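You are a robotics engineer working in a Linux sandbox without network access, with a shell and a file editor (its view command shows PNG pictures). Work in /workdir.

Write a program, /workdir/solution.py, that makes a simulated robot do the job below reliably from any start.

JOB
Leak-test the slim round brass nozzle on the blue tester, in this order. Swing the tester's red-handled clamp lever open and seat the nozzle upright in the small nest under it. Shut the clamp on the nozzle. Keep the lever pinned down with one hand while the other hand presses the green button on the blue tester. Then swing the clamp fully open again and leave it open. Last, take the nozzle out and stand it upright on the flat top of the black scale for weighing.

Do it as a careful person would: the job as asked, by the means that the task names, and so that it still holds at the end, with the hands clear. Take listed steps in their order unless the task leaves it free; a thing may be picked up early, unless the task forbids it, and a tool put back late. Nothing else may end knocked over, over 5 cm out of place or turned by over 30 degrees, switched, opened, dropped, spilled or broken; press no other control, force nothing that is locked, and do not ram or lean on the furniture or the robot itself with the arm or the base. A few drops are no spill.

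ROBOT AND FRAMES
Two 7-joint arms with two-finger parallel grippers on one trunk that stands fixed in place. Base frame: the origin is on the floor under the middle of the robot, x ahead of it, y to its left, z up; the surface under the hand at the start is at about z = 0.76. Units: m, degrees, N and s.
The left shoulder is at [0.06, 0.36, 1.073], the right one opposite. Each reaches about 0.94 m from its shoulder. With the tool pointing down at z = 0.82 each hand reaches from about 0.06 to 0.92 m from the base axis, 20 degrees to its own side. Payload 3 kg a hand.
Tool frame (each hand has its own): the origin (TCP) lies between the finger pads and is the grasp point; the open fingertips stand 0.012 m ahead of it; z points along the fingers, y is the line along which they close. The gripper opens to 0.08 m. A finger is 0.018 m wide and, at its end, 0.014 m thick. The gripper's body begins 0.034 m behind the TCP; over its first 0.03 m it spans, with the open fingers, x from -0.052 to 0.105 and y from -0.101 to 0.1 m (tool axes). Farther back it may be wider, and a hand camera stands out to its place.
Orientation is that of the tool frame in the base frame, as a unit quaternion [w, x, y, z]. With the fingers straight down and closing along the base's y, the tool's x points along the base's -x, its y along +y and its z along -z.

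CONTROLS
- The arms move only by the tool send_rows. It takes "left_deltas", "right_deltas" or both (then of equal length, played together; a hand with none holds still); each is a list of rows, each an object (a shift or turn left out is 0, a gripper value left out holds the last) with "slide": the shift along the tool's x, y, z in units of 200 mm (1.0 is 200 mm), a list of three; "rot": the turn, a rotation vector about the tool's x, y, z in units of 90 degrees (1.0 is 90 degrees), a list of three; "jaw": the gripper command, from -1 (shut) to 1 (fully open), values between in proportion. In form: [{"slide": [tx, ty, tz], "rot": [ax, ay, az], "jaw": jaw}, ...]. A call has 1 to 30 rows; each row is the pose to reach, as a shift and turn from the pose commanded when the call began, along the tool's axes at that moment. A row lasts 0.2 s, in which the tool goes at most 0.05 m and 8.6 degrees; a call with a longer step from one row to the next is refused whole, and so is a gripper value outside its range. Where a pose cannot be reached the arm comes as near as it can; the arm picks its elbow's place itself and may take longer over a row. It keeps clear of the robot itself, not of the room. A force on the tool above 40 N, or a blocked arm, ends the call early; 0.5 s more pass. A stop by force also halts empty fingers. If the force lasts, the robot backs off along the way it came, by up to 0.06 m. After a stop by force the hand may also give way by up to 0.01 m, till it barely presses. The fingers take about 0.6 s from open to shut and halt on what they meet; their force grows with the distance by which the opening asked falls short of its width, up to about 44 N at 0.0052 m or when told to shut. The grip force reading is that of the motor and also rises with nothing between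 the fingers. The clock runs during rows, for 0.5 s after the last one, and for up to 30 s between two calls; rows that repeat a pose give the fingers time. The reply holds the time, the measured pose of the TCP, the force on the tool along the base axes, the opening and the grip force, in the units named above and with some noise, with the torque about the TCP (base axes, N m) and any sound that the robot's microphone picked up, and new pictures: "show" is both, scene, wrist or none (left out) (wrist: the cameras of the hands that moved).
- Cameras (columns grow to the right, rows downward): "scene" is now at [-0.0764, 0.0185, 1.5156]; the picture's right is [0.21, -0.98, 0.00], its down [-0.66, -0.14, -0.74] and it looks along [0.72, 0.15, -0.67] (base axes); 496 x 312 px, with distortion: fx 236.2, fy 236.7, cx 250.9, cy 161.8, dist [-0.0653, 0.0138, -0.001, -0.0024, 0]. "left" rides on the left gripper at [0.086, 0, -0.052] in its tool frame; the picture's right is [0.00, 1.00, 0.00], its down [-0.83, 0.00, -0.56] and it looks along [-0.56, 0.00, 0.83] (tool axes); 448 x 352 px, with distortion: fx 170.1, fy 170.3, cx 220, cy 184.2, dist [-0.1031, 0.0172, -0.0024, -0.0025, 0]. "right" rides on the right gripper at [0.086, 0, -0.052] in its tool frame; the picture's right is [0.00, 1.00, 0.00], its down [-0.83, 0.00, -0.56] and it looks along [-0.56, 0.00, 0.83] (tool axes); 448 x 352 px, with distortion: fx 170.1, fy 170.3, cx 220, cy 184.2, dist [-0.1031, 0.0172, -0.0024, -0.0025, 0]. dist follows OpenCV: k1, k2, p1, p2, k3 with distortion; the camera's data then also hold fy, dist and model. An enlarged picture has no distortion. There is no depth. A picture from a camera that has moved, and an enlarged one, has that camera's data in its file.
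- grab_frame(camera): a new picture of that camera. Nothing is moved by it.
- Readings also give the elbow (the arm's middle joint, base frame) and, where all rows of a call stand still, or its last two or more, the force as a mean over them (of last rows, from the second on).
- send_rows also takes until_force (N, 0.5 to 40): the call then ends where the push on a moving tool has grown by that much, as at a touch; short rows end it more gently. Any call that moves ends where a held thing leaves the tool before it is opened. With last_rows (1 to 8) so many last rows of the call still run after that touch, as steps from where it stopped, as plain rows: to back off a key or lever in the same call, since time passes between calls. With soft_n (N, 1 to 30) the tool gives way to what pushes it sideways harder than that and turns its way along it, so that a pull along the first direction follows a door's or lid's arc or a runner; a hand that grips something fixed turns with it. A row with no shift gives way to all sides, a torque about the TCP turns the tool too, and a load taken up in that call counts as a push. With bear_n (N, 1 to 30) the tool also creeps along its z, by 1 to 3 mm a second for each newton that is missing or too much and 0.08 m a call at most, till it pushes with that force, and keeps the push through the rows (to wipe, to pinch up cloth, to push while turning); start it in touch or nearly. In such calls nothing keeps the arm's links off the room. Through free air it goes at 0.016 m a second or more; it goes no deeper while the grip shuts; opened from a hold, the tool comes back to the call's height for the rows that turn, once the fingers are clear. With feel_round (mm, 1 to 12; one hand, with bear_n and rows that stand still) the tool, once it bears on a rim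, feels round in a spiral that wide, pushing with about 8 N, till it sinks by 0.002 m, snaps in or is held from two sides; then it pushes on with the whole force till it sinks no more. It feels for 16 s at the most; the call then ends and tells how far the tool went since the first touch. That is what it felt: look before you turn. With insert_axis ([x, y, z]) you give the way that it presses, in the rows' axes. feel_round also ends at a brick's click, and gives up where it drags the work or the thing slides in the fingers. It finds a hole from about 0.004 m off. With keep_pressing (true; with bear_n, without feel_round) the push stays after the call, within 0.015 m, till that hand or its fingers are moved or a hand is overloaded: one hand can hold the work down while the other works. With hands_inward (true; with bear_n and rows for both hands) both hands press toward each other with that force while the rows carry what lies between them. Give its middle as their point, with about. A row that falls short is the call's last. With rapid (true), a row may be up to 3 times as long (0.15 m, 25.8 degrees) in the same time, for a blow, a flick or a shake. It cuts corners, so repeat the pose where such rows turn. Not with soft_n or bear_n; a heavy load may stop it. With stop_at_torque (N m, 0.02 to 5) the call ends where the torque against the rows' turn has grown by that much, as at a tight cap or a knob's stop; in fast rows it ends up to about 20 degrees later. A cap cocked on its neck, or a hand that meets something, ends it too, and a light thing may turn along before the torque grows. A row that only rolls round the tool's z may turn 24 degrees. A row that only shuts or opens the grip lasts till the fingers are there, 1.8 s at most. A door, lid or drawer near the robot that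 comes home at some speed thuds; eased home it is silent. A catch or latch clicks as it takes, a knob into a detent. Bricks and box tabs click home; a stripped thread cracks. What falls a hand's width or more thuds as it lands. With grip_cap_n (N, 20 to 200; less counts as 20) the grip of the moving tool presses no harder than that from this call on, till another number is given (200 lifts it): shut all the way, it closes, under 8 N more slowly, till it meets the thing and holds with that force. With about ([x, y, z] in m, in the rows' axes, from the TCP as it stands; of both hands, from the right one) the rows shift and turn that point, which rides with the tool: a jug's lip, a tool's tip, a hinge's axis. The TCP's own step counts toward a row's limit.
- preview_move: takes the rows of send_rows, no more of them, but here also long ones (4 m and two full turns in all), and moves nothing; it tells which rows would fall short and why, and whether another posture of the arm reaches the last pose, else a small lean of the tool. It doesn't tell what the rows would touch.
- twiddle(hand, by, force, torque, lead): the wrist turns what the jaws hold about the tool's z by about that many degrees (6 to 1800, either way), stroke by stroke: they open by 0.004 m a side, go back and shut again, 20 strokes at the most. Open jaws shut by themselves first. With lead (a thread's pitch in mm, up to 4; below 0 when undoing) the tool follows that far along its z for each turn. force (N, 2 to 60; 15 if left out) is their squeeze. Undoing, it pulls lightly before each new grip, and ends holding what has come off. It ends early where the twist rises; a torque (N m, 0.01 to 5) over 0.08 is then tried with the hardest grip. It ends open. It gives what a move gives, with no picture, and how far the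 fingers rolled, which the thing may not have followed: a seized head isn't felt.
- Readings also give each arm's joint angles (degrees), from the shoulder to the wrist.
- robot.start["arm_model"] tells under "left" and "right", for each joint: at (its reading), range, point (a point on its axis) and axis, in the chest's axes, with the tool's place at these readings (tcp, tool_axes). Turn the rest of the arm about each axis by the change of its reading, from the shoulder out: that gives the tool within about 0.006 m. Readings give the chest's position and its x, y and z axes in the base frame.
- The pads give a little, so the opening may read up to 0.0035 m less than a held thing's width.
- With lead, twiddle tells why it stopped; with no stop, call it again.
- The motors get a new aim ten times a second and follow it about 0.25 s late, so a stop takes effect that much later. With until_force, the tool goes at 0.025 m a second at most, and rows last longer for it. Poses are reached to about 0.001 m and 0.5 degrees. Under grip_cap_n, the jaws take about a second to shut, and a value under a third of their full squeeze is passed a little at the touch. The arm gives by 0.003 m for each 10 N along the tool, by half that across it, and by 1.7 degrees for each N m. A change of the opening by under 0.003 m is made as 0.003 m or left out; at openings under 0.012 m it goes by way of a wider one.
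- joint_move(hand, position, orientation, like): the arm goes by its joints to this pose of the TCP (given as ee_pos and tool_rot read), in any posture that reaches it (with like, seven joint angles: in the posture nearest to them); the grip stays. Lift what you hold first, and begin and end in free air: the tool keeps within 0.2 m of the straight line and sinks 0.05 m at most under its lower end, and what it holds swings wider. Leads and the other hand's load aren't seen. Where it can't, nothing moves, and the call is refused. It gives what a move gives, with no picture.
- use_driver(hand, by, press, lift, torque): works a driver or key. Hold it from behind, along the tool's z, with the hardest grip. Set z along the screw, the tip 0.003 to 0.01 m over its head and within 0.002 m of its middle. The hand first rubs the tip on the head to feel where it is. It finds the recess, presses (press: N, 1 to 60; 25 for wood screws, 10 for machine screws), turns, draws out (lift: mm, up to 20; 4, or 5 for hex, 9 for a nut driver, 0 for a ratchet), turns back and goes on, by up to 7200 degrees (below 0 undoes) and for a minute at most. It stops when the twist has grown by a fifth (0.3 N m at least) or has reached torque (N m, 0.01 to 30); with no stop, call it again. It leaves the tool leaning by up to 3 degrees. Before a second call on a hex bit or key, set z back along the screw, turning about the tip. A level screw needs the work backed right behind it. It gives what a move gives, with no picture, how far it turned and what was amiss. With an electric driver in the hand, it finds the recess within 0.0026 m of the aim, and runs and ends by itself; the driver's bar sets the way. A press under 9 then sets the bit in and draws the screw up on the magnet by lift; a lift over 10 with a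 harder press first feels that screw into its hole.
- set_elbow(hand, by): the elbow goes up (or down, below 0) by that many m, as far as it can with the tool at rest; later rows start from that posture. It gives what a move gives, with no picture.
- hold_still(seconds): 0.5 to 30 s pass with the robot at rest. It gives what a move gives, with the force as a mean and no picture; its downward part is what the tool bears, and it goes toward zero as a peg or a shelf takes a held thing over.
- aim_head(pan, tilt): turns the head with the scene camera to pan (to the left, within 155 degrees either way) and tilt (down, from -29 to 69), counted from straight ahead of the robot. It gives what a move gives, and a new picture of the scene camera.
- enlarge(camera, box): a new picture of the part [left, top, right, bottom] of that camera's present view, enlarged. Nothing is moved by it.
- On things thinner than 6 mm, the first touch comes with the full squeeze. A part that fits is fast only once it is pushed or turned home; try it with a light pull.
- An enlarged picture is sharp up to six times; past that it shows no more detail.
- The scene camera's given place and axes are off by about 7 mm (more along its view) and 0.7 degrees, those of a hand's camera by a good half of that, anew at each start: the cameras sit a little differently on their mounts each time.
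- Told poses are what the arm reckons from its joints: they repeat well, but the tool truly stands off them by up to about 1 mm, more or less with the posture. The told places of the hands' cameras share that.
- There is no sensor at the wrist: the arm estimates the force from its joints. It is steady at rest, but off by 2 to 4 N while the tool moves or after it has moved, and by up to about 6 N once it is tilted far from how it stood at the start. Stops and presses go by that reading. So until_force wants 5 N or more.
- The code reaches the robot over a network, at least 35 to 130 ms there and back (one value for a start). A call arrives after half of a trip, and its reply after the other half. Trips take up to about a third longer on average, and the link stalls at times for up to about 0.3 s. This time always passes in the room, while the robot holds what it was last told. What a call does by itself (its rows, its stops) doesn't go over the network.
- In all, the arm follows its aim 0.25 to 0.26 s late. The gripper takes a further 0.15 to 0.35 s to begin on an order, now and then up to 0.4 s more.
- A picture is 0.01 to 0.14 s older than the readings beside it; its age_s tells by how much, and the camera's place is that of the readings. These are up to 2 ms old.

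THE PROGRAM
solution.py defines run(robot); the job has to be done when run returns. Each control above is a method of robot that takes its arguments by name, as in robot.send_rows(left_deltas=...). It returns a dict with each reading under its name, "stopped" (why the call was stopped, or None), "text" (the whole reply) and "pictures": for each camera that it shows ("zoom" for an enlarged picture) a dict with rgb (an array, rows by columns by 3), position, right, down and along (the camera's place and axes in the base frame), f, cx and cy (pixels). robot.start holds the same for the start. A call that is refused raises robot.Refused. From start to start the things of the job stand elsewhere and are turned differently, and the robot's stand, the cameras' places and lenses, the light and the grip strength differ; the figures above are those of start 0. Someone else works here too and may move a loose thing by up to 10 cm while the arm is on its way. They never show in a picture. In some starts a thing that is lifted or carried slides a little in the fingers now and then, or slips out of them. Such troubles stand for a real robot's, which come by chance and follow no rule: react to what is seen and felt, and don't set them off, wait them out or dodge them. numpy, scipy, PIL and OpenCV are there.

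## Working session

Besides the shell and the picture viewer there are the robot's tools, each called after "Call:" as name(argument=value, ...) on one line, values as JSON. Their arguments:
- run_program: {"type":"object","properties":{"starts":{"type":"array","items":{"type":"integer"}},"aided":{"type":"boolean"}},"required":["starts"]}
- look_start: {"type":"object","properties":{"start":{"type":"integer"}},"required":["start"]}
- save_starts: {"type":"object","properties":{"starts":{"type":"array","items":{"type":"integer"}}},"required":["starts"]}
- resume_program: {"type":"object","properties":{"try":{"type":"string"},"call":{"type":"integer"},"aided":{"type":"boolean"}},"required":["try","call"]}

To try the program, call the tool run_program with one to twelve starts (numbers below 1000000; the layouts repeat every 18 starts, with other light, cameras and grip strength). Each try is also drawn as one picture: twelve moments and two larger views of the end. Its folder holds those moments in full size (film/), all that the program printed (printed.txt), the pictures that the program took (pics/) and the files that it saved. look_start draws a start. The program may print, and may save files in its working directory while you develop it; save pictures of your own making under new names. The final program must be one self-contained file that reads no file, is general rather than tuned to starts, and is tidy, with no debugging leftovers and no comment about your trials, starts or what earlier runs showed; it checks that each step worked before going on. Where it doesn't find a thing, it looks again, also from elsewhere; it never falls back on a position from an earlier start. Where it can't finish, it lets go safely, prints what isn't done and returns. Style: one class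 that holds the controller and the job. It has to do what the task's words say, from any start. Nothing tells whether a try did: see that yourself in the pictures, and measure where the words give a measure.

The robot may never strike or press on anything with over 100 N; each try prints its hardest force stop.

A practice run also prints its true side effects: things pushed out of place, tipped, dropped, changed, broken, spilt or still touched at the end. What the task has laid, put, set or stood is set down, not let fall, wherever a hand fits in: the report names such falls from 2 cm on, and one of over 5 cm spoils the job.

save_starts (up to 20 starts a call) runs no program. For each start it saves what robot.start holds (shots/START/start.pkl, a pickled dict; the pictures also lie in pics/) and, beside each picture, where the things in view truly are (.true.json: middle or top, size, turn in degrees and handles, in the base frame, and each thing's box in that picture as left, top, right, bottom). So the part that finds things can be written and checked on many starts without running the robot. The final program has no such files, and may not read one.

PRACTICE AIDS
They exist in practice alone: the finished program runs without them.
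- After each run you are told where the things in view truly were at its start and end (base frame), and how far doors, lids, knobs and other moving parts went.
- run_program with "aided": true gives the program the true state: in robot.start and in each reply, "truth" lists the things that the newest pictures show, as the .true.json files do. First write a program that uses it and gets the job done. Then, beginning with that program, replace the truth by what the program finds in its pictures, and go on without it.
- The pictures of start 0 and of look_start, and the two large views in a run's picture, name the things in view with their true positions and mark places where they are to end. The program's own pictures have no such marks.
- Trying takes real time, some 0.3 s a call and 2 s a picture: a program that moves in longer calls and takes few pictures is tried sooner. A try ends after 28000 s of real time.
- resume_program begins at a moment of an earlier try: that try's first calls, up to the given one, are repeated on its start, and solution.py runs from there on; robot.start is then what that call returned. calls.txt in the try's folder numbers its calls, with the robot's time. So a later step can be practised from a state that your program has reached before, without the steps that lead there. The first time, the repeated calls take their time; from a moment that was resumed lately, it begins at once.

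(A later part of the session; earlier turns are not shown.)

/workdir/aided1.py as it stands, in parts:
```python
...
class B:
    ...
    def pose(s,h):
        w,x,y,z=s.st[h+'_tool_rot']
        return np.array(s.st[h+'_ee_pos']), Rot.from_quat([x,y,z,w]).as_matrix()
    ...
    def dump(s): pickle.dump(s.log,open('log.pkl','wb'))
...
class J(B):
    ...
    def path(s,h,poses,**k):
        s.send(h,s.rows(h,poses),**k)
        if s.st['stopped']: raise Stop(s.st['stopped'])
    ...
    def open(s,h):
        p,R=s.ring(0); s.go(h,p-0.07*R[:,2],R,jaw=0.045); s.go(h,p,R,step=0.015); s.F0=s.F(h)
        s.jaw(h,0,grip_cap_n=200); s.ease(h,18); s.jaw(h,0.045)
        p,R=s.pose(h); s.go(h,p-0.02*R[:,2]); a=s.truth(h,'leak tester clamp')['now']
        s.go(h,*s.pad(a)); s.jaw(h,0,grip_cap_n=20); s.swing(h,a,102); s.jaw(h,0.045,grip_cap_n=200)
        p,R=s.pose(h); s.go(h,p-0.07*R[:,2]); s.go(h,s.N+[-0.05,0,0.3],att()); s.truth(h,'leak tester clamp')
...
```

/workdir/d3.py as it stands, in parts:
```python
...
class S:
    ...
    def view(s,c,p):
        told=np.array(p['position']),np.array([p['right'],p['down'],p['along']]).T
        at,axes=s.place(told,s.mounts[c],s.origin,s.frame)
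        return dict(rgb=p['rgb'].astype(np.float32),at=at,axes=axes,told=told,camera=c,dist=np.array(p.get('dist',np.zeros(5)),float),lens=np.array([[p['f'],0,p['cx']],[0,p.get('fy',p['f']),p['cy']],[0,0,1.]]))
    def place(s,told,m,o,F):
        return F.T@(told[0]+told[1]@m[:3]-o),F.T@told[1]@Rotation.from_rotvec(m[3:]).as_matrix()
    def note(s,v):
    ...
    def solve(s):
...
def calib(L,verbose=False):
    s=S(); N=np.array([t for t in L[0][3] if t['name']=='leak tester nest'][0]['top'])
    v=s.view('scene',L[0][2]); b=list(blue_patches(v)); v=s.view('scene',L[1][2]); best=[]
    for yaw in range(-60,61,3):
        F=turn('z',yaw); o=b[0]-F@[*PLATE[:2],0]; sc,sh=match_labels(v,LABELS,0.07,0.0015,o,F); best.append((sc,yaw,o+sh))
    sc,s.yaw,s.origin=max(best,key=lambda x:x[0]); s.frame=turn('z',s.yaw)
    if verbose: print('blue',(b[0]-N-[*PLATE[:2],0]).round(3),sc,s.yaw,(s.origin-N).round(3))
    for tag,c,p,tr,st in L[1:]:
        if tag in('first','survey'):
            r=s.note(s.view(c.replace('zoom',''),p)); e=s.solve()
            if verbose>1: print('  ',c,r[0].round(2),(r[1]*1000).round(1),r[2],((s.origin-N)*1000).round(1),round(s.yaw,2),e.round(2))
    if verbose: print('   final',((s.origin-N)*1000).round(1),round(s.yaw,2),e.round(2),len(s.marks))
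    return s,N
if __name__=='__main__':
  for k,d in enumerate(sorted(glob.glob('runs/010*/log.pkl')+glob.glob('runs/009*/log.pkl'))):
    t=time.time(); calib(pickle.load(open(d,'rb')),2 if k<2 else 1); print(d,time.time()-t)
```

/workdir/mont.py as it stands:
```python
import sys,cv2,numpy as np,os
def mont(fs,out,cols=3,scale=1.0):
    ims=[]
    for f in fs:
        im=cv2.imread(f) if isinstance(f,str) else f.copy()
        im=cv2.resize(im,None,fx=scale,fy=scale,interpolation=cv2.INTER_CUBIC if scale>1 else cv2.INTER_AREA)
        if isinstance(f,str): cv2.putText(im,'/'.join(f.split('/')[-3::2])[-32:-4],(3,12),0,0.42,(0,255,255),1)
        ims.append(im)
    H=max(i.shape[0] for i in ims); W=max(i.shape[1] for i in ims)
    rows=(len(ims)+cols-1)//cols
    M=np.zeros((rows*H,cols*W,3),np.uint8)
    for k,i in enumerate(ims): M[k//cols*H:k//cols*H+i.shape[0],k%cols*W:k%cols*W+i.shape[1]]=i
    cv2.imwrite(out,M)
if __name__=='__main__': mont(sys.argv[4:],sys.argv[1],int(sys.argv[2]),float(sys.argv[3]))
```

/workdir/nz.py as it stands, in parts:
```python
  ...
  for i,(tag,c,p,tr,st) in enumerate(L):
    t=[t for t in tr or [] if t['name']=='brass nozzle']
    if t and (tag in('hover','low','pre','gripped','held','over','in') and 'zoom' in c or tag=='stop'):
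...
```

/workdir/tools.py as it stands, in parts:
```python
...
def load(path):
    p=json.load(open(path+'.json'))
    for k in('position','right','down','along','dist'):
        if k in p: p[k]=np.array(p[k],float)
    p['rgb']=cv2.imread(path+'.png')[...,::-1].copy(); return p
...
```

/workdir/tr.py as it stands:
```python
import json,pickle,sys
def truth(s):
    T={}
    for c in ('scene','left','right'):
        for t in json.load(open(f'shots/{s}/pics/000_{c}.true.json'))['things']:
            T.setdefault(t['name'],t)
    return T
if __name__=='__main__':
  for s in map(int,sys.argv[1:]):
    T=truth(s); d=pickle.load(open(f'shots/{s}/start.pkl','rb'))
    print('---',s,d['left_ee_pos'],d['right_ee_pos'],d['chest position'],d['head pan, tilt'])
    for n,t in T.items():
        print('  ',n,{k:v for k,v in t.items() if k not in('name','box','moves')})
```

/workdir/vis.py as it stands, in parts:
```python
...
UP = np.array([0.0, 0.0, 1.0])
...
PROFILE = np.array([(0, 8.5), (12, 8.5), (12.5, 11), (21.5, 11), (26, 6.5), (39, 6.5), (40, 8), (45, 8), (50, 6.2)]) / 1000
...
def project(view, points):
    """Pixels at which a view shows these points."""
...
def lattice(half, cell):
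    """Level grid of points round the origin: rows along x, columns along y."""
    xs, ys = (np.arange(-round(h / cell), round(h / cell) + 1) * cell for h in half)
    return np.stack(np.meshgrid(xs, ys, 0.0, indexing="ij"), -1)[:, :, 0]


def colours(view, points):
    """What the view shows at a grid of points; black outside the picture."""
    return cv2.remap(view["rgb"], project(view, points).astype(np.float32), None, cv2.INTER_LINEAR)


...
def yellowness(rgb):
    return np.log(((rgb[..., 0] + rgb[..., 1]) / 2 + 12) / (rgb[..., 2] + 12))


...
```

View /workdir/pics/a.png

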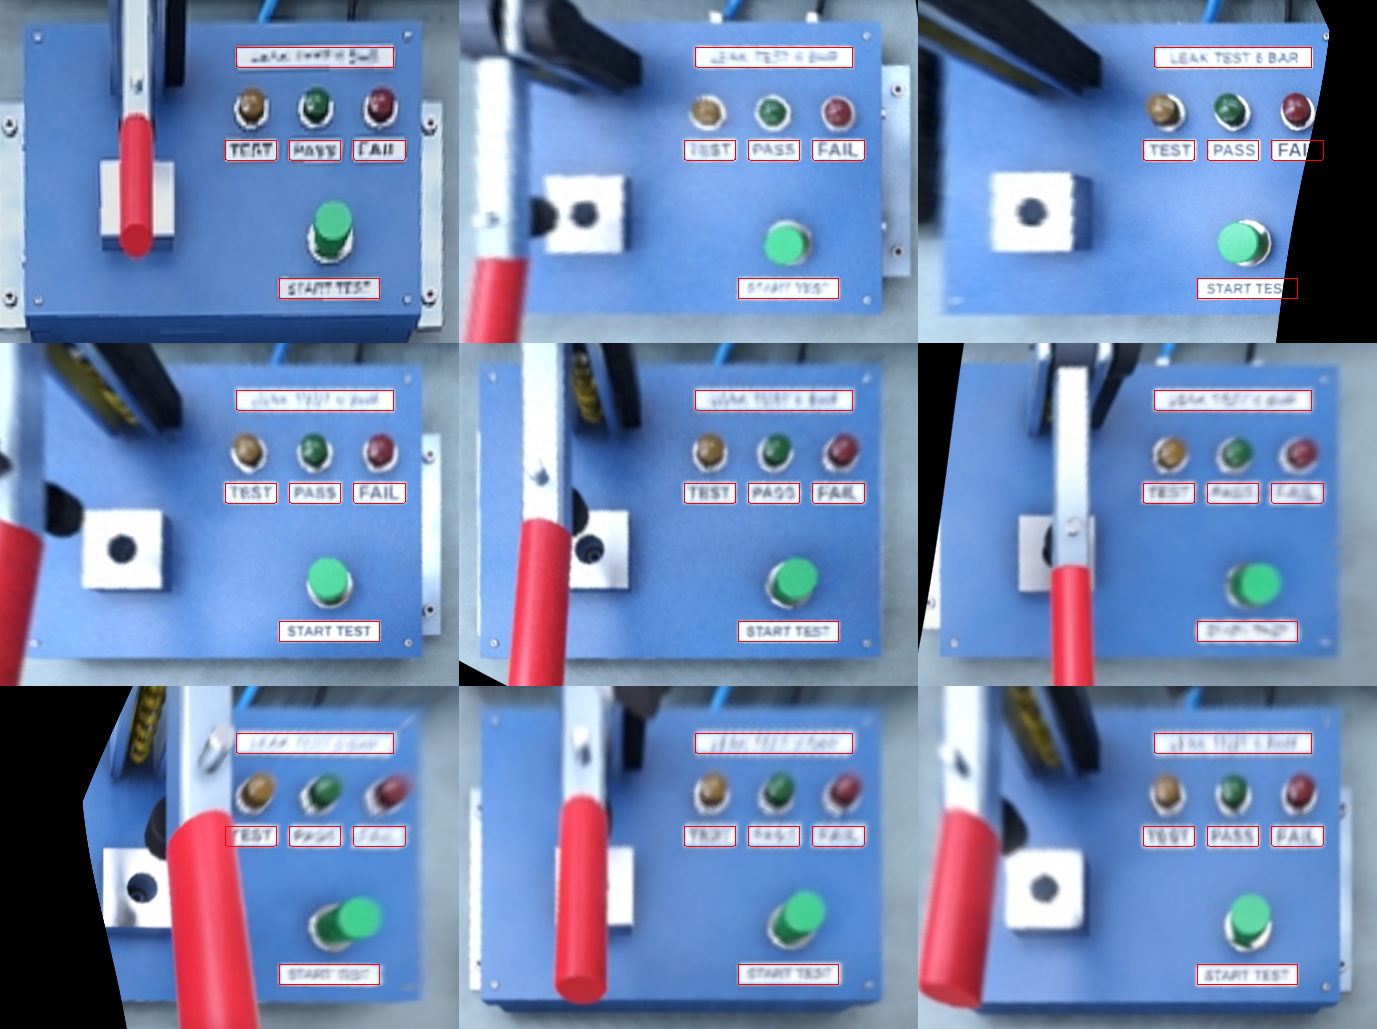

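```bash
cd /workdir && python - <<'E'
s=open('d3.py').read()
s=s.replace("""    if verbose: print('   final'""","""    for it in range(2):
        s.marks=[]
        for tag,c,p,tr,st in L[1:]:
            if tag in('first','survey'): s.note(s.view(c.replace('zoom',''),p))
        e=s.solve()
    if verbose: print('   final'""").replace("2 if k<2 else 1","1").replace("; print(d,time.time()-t)","").replace("if verbose: print('blue'","if verbose>1: print('blue'")
open('d3.py','w').write(s)
E
python d3.py
cat >> vis.py <<'E'


def nozzle_mask(view, foot, axis):
    """The nozzle's outline in a view, filled with 1."""
    across = np.linalg.svd(np.atleast_2d(axis))[2][1:]
    angles = np.linspace(0, 2 * np.pi, 32, endpoint=False)
    circle = np.stack([np.cos(angles), np.sin(angles)], 1) @ across
    rings = foot + PROFILE[:, :1, None] * axis + PROFILE[:, 1:, None] * circle
    pixels = np.clip(project(view, rings) * 16, -1e5, 1e5).round().astype(np.int32)
    mask = np.zeros(view["rgb"].shape[:2], np.uint8)
    for i in range(len(rings) - 1):
        cv2.fillConvexPoly(mask, cv2.convexHull(pixels[i:i + 2].reshape(-1, 2)), 255, cv2.LINE_AA, 4)
    return mask.astype(np.float32) / 255


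def brass(rgb):
    return np.clip((yellowness(rgb) - 0.05) / 0.45, 0, 1)


def fit_nozzle(view, pose_of, count, blurs=(0.004, 0.001)):
    """Fit pose_of(x) -> (foot, axis), x in about mm, to the brass outline. Gives a score from 0 to 1 and the pose."""
    seen = brass(view["rgb"])
    x = np.zeros(count)
    per_metre = view["lens"][0, 0] / np.linalg.norm(pose_of(x)[0] - view["at"])
    for blur in blurs:
        edges = seen - cv2.GaussianBlur(seen, (0, 0), blur * per_metre + 1)
        simplex = np.vstack([x, x + np.eye(count) * blur * 700])
        x = minimize(lambda y: -np.vdot(nozzle_mask(view, *pose_of(y)), edges), x, method="Nelder-Mead",
                     options=dict(initial_simplex=simplex, xatol=blur * 50, fatol=np.inf)).x
    mask = nozzle_mask(view, *pose_of(x))
    rim = mask - cv2.GaussianBlur(mask, (0, 0), 0.0015 * per_metre + 1)
    return np.vdot(rim, seen) / max(np.vdot(rim, mask), 1), *pose_of(x)
E
cat > d5.py <<'E'
from d3 import *
from mont import mont
import os
def cal(d):
    L=pickle.load(open(d,'rb')); f=d.replace('log.pkl','cal.pkl')
    if not os.path.exists(f): pickle.dump(calib(L),open(f,'wb'))
    return (L,*pickle.load(open(f,'rb')))
def over(v,foot,axis,txt=''):
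    im=v['rgb'].astype(np.uint8)[...,::-1].copy(); m=(nozzle_mask(v,foot,axis)>0.5).astype(np.uint8)
    cv2.drawContours(im,cv2.findContours(m,cv2.RETR_EXTERNAL,cv2.CHAIN_APPROX_NONE)[0],-1,(0,0,255),1); cv2.putText(im,txt,(3,18),0,0.6,(0,255,255),2); return im
if __name__=='__main__':
  ims=[]; R={}
  for k,d in enumerate(sorted(glob.glob('runs/010*/log.pkl')+glob.glob('runs/009*/log.pkl'))):
    L,s,N=cal(d)
    for tag,c,p,tr,st in L:
        if 'zoom' in c and tag in('nozzle','hover','low','pre','seated','weigh'):
            t=[t for t in tr if t['name']=='brass nozzle'][0]; T=np.array(t['centre'])-[0,0,0.025]
            v=s.view(c[:-4],p); f0=s.frame.T@(T-s.origin); f0[2]=T[2]-N[2]; t0=time.time()
            sc,f,a=fit_nozzle(v,lambda x:(f0+[x[0]/1000+.003,x[1]/1000-.002,0],UP),2)
            R.setdefault(tag+c[:5]*(c[0]=='s'),[]).append([*(f-f0)[:2]*1000,sc,time.time()-t0])
            if k in(1,6) and len(ims)<(8 if k==1 else 16): ims.append(over(v,f,a,tag))
  for k,r in R.items(): r=np.array(r); print(k,len(r),'mean',r.mean(0).round(2),'sd',r.std(0).round(2),'max',abs(r[:,:2]).max(0).round(1),'minscore',r[:,2].min().round(2))
  mont(ims,'pics/a.png',4,0.85)
E
python d5.py
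```

```text
   final [ 0.3 -0.  -0.7] 0.04 0.19 44
   final [ 0.8 -0.4  0.4] -0.05 0.22 42
   final [ 0.8 -0.1  0.3] -0.18 0.25 42
   final [-0.5  0.   0.8] -0.03 0.15 39
   final [ 0.1 -0.9  2.5] -0.34 0.67 40
   final [-0.5  0.  -0.8] -0.06 0.32 43
   final [-0.7 -0.2  0.3] -0.0 0.22 43
   final [ 0.9 -0.  -0.5] -0.03 0.26 43
   final [-1.3 -0.3 -0.9] 0.22 0.21 43
nozzlescene 9 mean [ 0.76 -0.29  0.57  0.01] sd [1.3  0.67 0.09 0.  ] max [2.7 1.4] minscore 0.4
hover 9 mean [ 0.77 -0.41  0.67  0.02] sd [1.18 0.64 0.1  0.  ] max [2.2 1.6] minscore 0.5
low 9 mean [ 0.89 -0.53  0.72  0.02] sd [1.06 0.65 0.06 0.  ] max [2.3 2. ] minscore 0.6
pre 9 mean [ 1.29 -0.77  0.72  0.02] sd [1.17 1.07 0.08 0.  ] max [2.6 2.8] minscore 0.59
seated 18 mean [0.2  0.48 0.52 0.02] sd [0.76 0.56 0.06 0.  ] max [1.4 1.2] minscore 0.41
seatedscene 9 mean [-1.26  1.99  0.26  0.01] sd [4.03 1.51 0.07 0.  ] max [9.9 4.3] minscore 0.17
weigh 7 mean [0.75 0.59 0.68 0.02] sd [0.94 0.43 0.05 0.  ] max [1.9 1.2] minscore 0.57
```

View /workdir/pics/a.png

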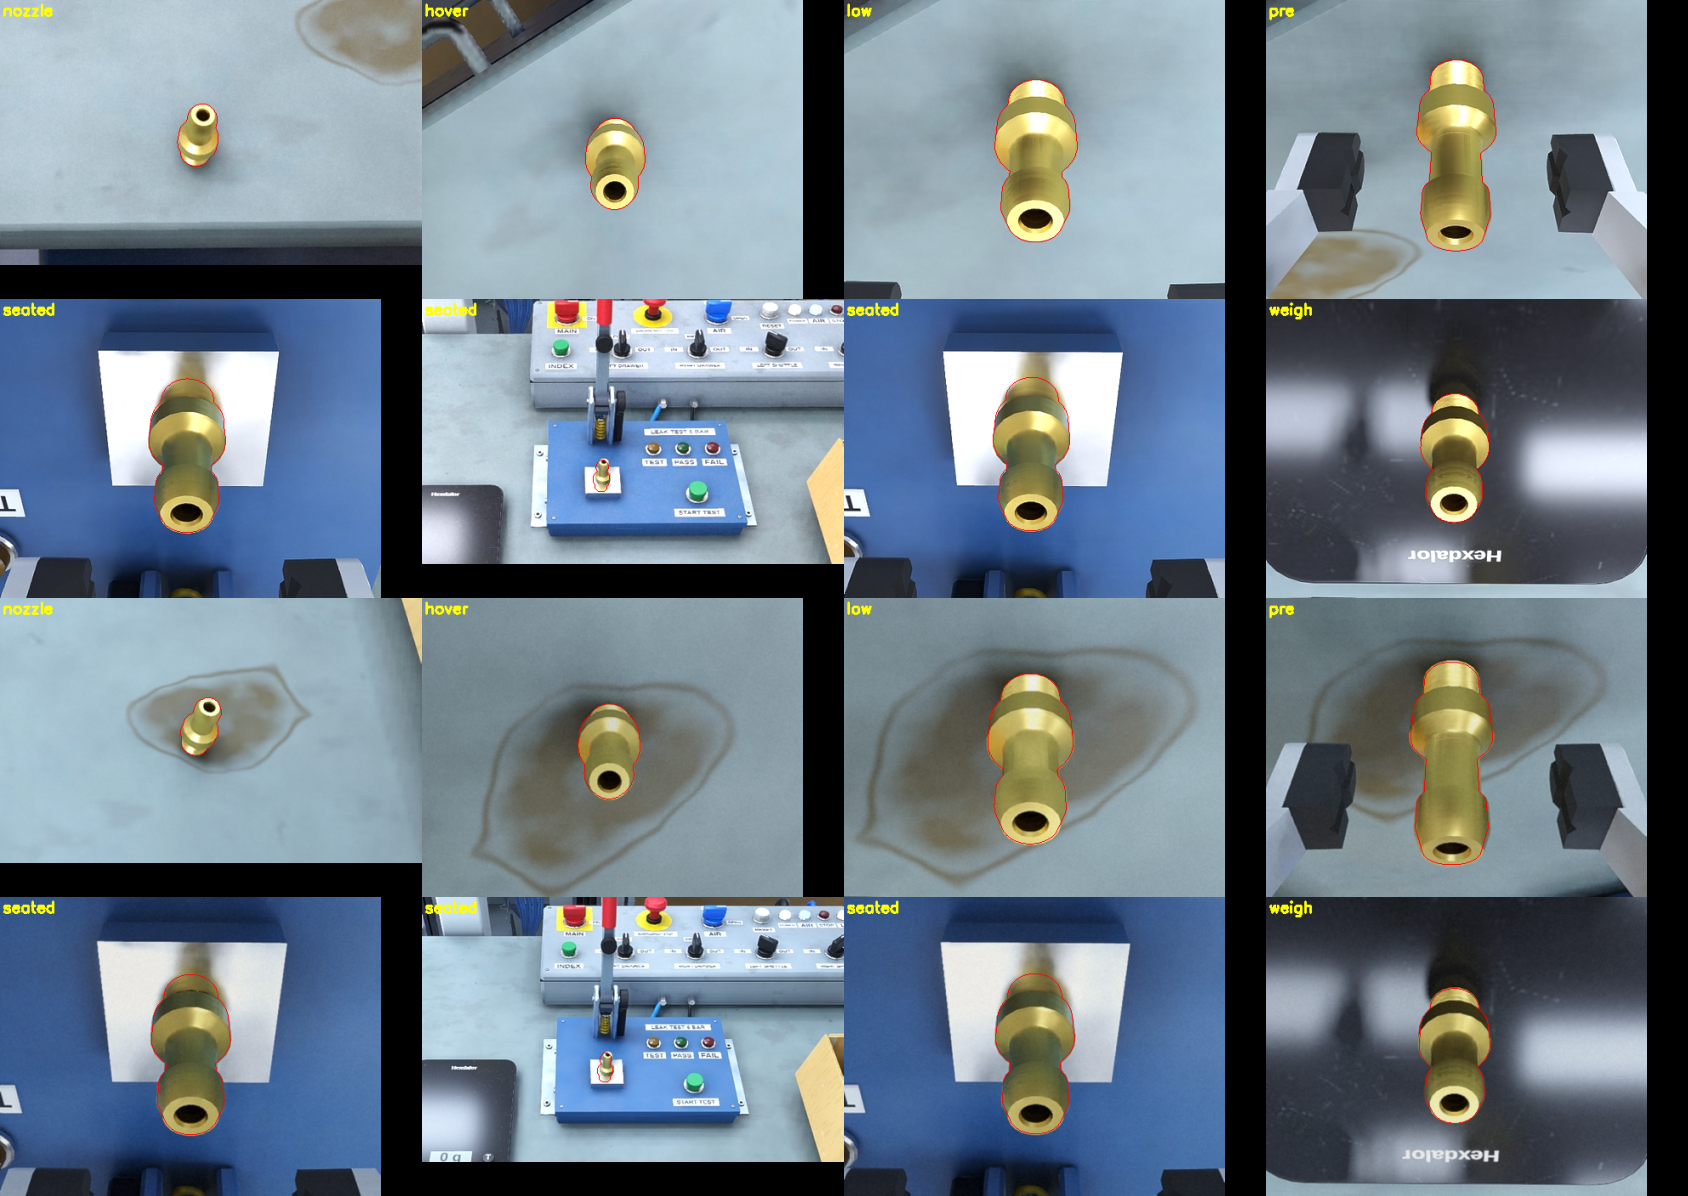

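```bash
cd /workdir && cat > d6.py <<'E'
from d5 import *
for d in ['runs/010_start2/log.pkl','runs/010_start4/log.pkl']:
    L,s,N=cal(d); last=None
    for c,told,ray,P in s.marks:
        at,axes=s.place(told,s.mounts[c],s.origin,s.frame); dd=axes@ray
        if last is None or not np.allclose(last,told[0]): print('\n',c,end=' '); last=told[0]
        print(((at+dd*(P[2]-at[2])/dd[2]-P)[:2]*1000).round(1),end='')
    print({k:(m*[1000,1000,1000,57,57,57]).round(1) for k,m in s.mounts.items()})
    for tag,c,p,tr,st in L:
        if tag=='survey':
            w,x,y,z=st[c+'_tool_rot']; R=Rotation.from_quat([x,y,z,w]).as_matrix()
            print(c,(R.T@(np.array(p['position'])-st[c+'_ee_pos'])*1000).round(1),(R.T@p['along']).round(4),(R.T@p['right']).round(4),p.get('age_s'),np.round(st[c+'_joint angles']))
E
python d6.py; head -14 runs/010_start2/trace.txt | cut -c1-150
```

```text
 scene [0.  0.1][-0.1 -0.3][-0.1  0. ][-0.1  0.1][0.3 0. ]
 right [-0. -0.][ 0.1 -0.3][ 0.1 -0. ][0.1 0.1][ 0.1 -0. ]
 right [-0.6  5.4]
 right [0.2 0.1][ 0.2 -0.2][ 0.1 -0.1][ 0.  -0.1][-0.  -0.1]
 right [-0.1  0.1][0.1 0.2][0.  0.1][-0.  0.][0.2 0.2]
 left [-0.   0.1][ 0.2 -0.1][0.1 0.2][-0.1  0.6][0.1 0.3]
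 left [-0.2 -0.4][-0.1 -0.1][-0.5  0.4][-0.2 -0.3]
 left [ 0.7 -0.8][ 0.4 -0.2][ 0.5 -0.3][ 0.4 -0.4][ 0.2 -0.3]
 left [-0.6  0.4][-0.8  0.2][-0.7  0.1][-0.2 -0. ][-0.4  0. ]{'scene': array([ 2. , -2.5, -2.7, -0.1,  0.8, -0.4]), 'left': array([ 4. ,  1.5, -7.7,  0.1, -0.6,  0.1]), 'right': array([-4.7,  1.5, -4.3, -0.2, -0.4,  0.2])}
right [ 86.1  -0.4 -51.3] [-0.5617  0.0011  0.8273] [ 1.3e-03  1.0e+00 -4.0e-04] 0.02 [ 20.  14.   4. 106.   5.  59. -79.]
right [ 86.7  -0.4 -52. ] [-0.5617  0.0013  0.8274] [ 0.001  1.    -0.001] 0.019 [ 11.  17.  11. 120.  42.  34. -93.]
right [ 86.4  -0.4 -51.7] [-0.5607  0.0015  0.828 ] [3.500e-03 9.999e-01 5.000e-04] 0.021 [ 34.  22. -10. 110.   4.  48.  -8.]
right [ 85.9  -0.  -51.7] [-5.623e-01  2.000e-04  8.269e-01] [-0.000e+00  9.999e-01 -3.000e-04] 0.033 [ 43.  22. -20. 110.   9.  50.  48.]
left [ 85.5  -0.  -51.6] [-0.5646  0.0015  0.8254] [3.e-03 1.e+00 2.e-04] 0.043 [ 28.  20.  12.  99.  -0.  60. -60.]
left [ 85.8  -0.2 -51.5] [-0.5616 -0.0015  0.8273] [3.0e-04 1.0e+00 1.9e-03] 0.032 [ 17.  22.  22. 118.  33.  23. -72.]
left [ 85.3  -1.2 -52.9] [-5.629e-01 -6.000e-04  8.266e-01] [0.0021 1.0001 0.0021] 0.034 [ 44.  27.  -5. 102.   3.  51.   8.]
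left [ 86.7  -0.5 -52.1] [-0.5625 -0.0018  0.8267] [-5.0e-04  1.0e+00  1.8e-03] 0.036 [ 54.  27. -16. 101.   9.  53.  64.]

 scene [0.1 0.1][-0.3 -0.1][-0.1 -0.1][-0.   0.1][ 0.4 -0. ]
 right [ 0.1 -0.5][-0.1 -0.4][-0.1 -0.1][ 0.1 -0. ][0.  0.1]
 right [-0.5 -0.2][-0.4  0.1][-0.1  0.3]
 right [-0.  -0.2][-0.5 -0.2][-0.1 -0.1][ 0.2 -0.1][-0.1 -0. ]
 right [ 0.6 -0.8][-0.1 -0.4][ 0.3 -0.3][ 0.5 -0.4][-0.  0.]
 left [-0.3  1. ][-0.2  0.5][-0.1  0.6][-0.4  0.5][0.1 0.3]
 left [0.1 0.3][-0.  -0.4][-0.   0.2][ 0.2 -0.1][ 0.5 -0.3]
 left [-0.2  0.5][ 0.  -0.1][ 0.  -0.1][-0.1 -0.3][ 0.6 -0.4]
 left [0.4 0.8][0.3 0. ][-0.1  0.4][-0.2  0.7][ 0. -0.]{'scene': array([ 1.6, -4.2, -1.7,  0.3,  0.2,  0.1]), 'left': array([ 0.5, -1.6,  0.5, -0.3,  0.2,  0.3]), 'right': array([ 3.2, -0.5, -0.8, -0.1,  0.2, -0.2])}
right [ 86.6   0.3 -51.2] [-5.617e-01 -5.000e-04  8.273e-01] [-5.e-04  1.e+00  3.e-04] 0.036 [ 17.   8.  -2. 113.   6.  58. -89.]
right [ 87.4   0.1 -51.3] [-5.606e-01  6.000e-04  8.281e-01] [ 1.e-04  1.e+00 -8.e-04] 0.045 [  10.   13.    1.  124.   46.   40. -104.]
right [ 87.    0.2 -51.4] [-5.621e-01 -8.000e-04  8.271e-01] [0.0015 1.0001 0.0021] 0.022 [ 28.  17. -13. 118.   5.  46. -17.]
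right [ 86.9  -0.2 -51.4] [-5.640e-01 -5.000e-04  8.258e-01] [7.0000e-04 1.0001e+00 1.2000e-03] 0.023 [ 38.  17. -23. 118.   9.  47.  40.]
left [ 87.   -1.1 -52.4] [-5.610e-01  2.000e-04  8.278e-01] [-1.1e-03  1.0e+00 -9.0e-04] 0.025 [ 37.  33.  10.  78.  -2.  67. -54.]
left [ 87.6  -0.7 -52.2] [-5.640e-01  7.000e-04  8.257e-01] [1.9e-03 1.0e+00 5.0e-04] 0.044 [ 28.  31.  19. 104.  21.  24. -55.]
left [ 87.4   0.1 -52.2] [-0.5631 -0.0027  0.8263] [-0.0033  1.      0.001 ] 0.021 [51. 40. -7. 81.  5. 60. 14.]
left [ 86.5   1.4 -51.9] [-0.5625 -0.0012  0.8268] [-1.6e-03  1.0e+00  4.0e-04] 0.042 [ 59.  40. -18.  81.  13.  61.  69.]
left t 1.6 [0.4793, 0.3798, 1.1496] [-0.2  0.1  0.1] F [0.3, -0.8, 0.4] op 0.0799 0.0 J [  3 -25  -5 133  -2  73  -1]  
right t 3.1 [0.4795, -0.4, 1.1504] [0.1 0.  0. ] F [-0.2, 1.0, 0.8] op 0.0799 0.0 J [  2 -25  -6 132  -2  72  -3]  
right t 8.2 [0.6252, -0.1003, 1.0338] [  0.2  -5.1 100. ] F [0.6, 0.1, 1.5] op 0.0799 0.0 J [ 20  14   4 106   5  59 -79]  
right t 9.9 [0.6253, -0.1, 0.9452] [  0.  -30.1  80. ] F [1.1, 0.6, 1.1] op 0.0799 0.1 J [ 11  17  11 120  42  34 -93]  
right t 12.4 [0.6252, -0.1006, 0.9352] [-0.3 -0.1 29.5] F [-0.7, -0.6, 0.7] op 0.0799 0.0 J [ 34  22 -10 110   4  48  -8]  
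right t 14.8 [0.6252, -0.0993, 0.9448] [ -0.1  -0.  -29.5] F [-0.7, -0.1, -0.2] op 0.0799 0.1 J [ 43  22 -20 110   9  50  48]  
right t 17.5 [0.4787, -0.4002, 1.149] [ 0.1 -0.1  0.1] F [1.1, -0.2, 1.2] op 0.0799 0.1 J [ 31 -30 -31 132 -15  74   8]  
left t 21.1 [0.5646, -0.0603, 1.0354] [   0.3   -4.4 -100.3] F [0.1, 0.7, 0.5] op 0.0799 0.2 J [ 28  20  12  99   0  60 -60]  
left t 22.7 [0.5645, -0.0597, 0.9447] [ -0.3 -30.4 -79.4] F [-0.1, 0.5, -0.2] op 0.0799 0.1 J [ 17  22  22 118  33  23 -72]  
left t 25.2 [0.5651, -0.0598, 0.9343] [  0.1  -0.1 -30.1] F [-0.3, 0.1, 0.3] op 0.0799 0.0 J [ 44  27  -5 102   3  51   8]  
left t 27.6 [0.5647, -0.0611, 0.9455] [ 0.1  0.2 30.2] F [0.4, 0.5, 0.1] op 0.0799 0.1 J [ 54  27 -16 101   9  53  64]  
left t 29.3 [0.5513, 0.0006, 0.9262] [-0.1  8.9 -0.2] F [0.0, -0.9, 0.7] op 0.0451 0.1 J [ 44  24 -10 107  11  58  28]  
left t 30.9 [0.5402, -0.0001, 0.8575] [-0.1  8.9 -0.1] F [-1.2, 0.5, 1.9] op 0.0451 0.1 J [ 44  29  -8 110  13  49  27]  
left t 32.2 [0.5403, -0.0, 0.8574] [-0.1  8.9 -0.1] F [-0.5, 0.4, 1.6] op 0.0 19.2 J [ 44  29  -8 110  13  49  27]  
```

```bash
cd /workdir
cat > d7.py <<'E'
from d5 import *
from tr import truth
print([ (truth(i)['parts scale pan']['yaw']) for i in range(18)])
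ims=[]
for k,d in enumerate(sorted(glob.glob('runs/010*/log.pkl')+glob.glob('runs/009*/log.pkl'))):
    L,s,N=cal(d); v=s.view('scene',L[0][2]); g=lattice((0.42,0.65),0.0025)+[-0.03,0.0,-0.017]
    ims.append(colours(v,g).astype(np.uint8)[::-1,::-1,::-1])
mont(ims,'pics/a.png',3,1)
E
python d7.py
```

```text
[-90.0, -90.0, -90.0, -90.0, -90.0, -90.0, -90.0, -90.0, -90.0, -90.0, -90.0, -90.0, -90.0, -90.0, -90.0, -90.0, -90.0, -90.0]
```

View /workdir/pics/a.png

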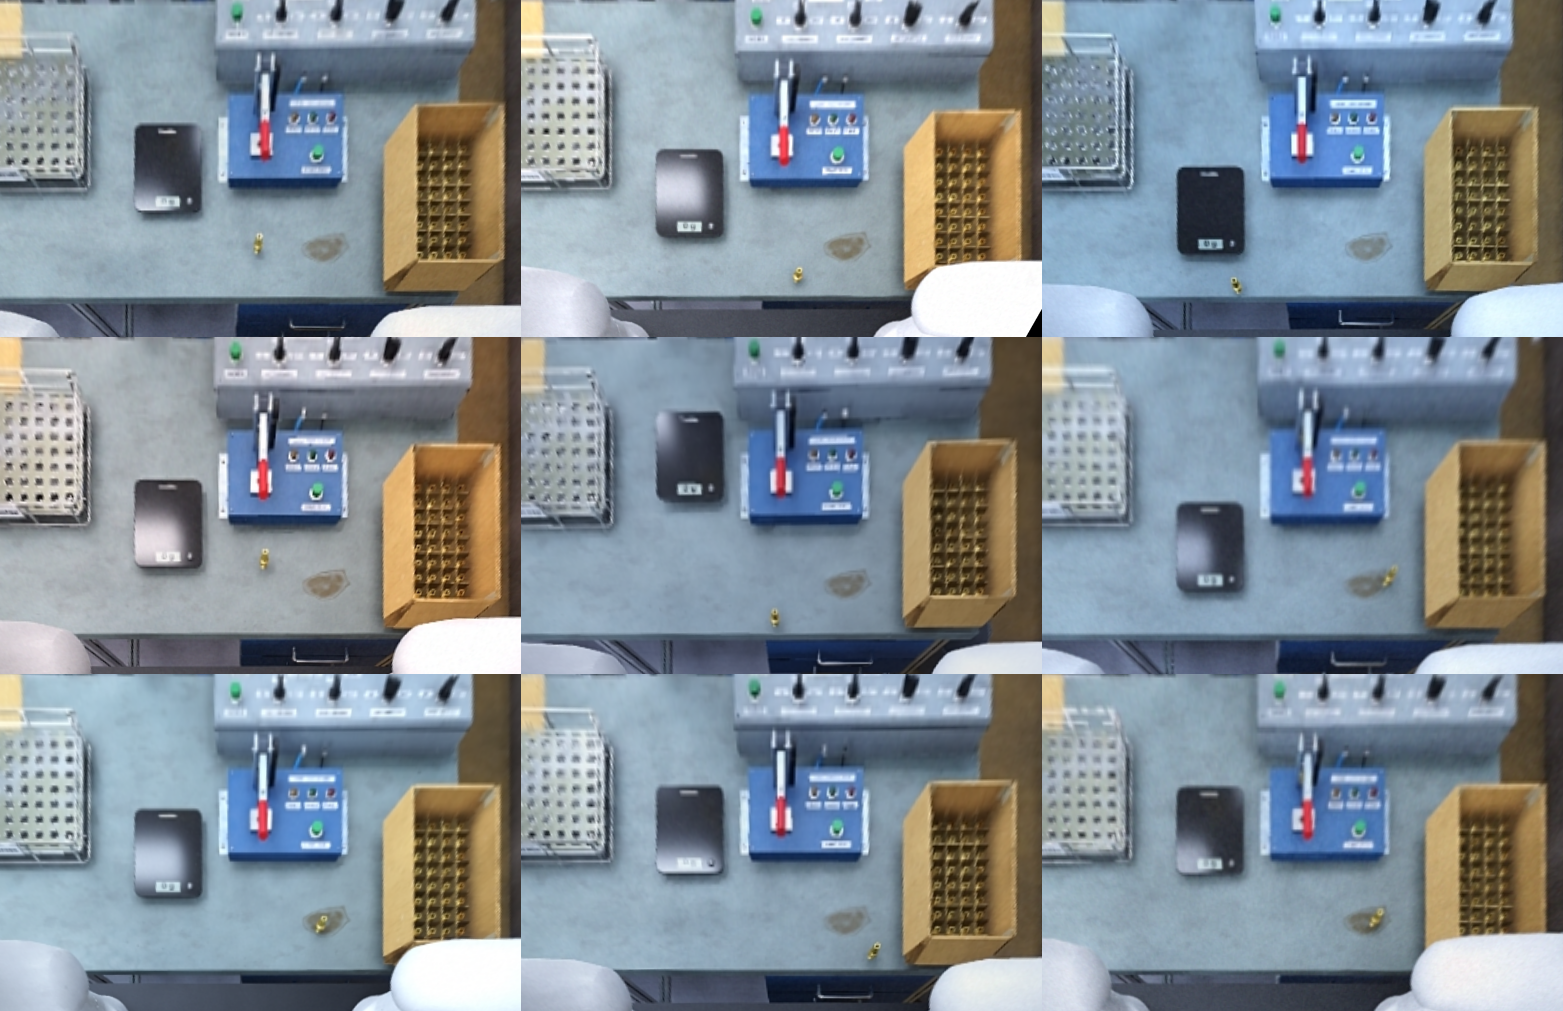

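```bash
cd /workdir && python - <<'E'
import pickle,glob,cv2
from mont import mont
ims=[]
for d,tags in [('runs/010_start12',('overscale','parts scale pan','lamps')),('runs/010_start2',('overscale','parts scale pan')),('runs/010_start4',('stop','button')),('runs/010_start13',('leak tester clamp',))]:
    L=pickle.load(open(d+'/log.pkl','rb')); n=0
    for i,(tag,c,p,tr,st) in enumerate(L):
        if tag in tags and len(ims)<16:
            im=p['rgb'][...,::-1].copy(); cv2.putText(im,f"{d.split('/')[1]} {i} {tag}",(3,14),0,0.6,(0,255,255),1); ims.append(im)
mont(ims,'pics/a.png',4,0.8)
E
```

```text
(no output)
```

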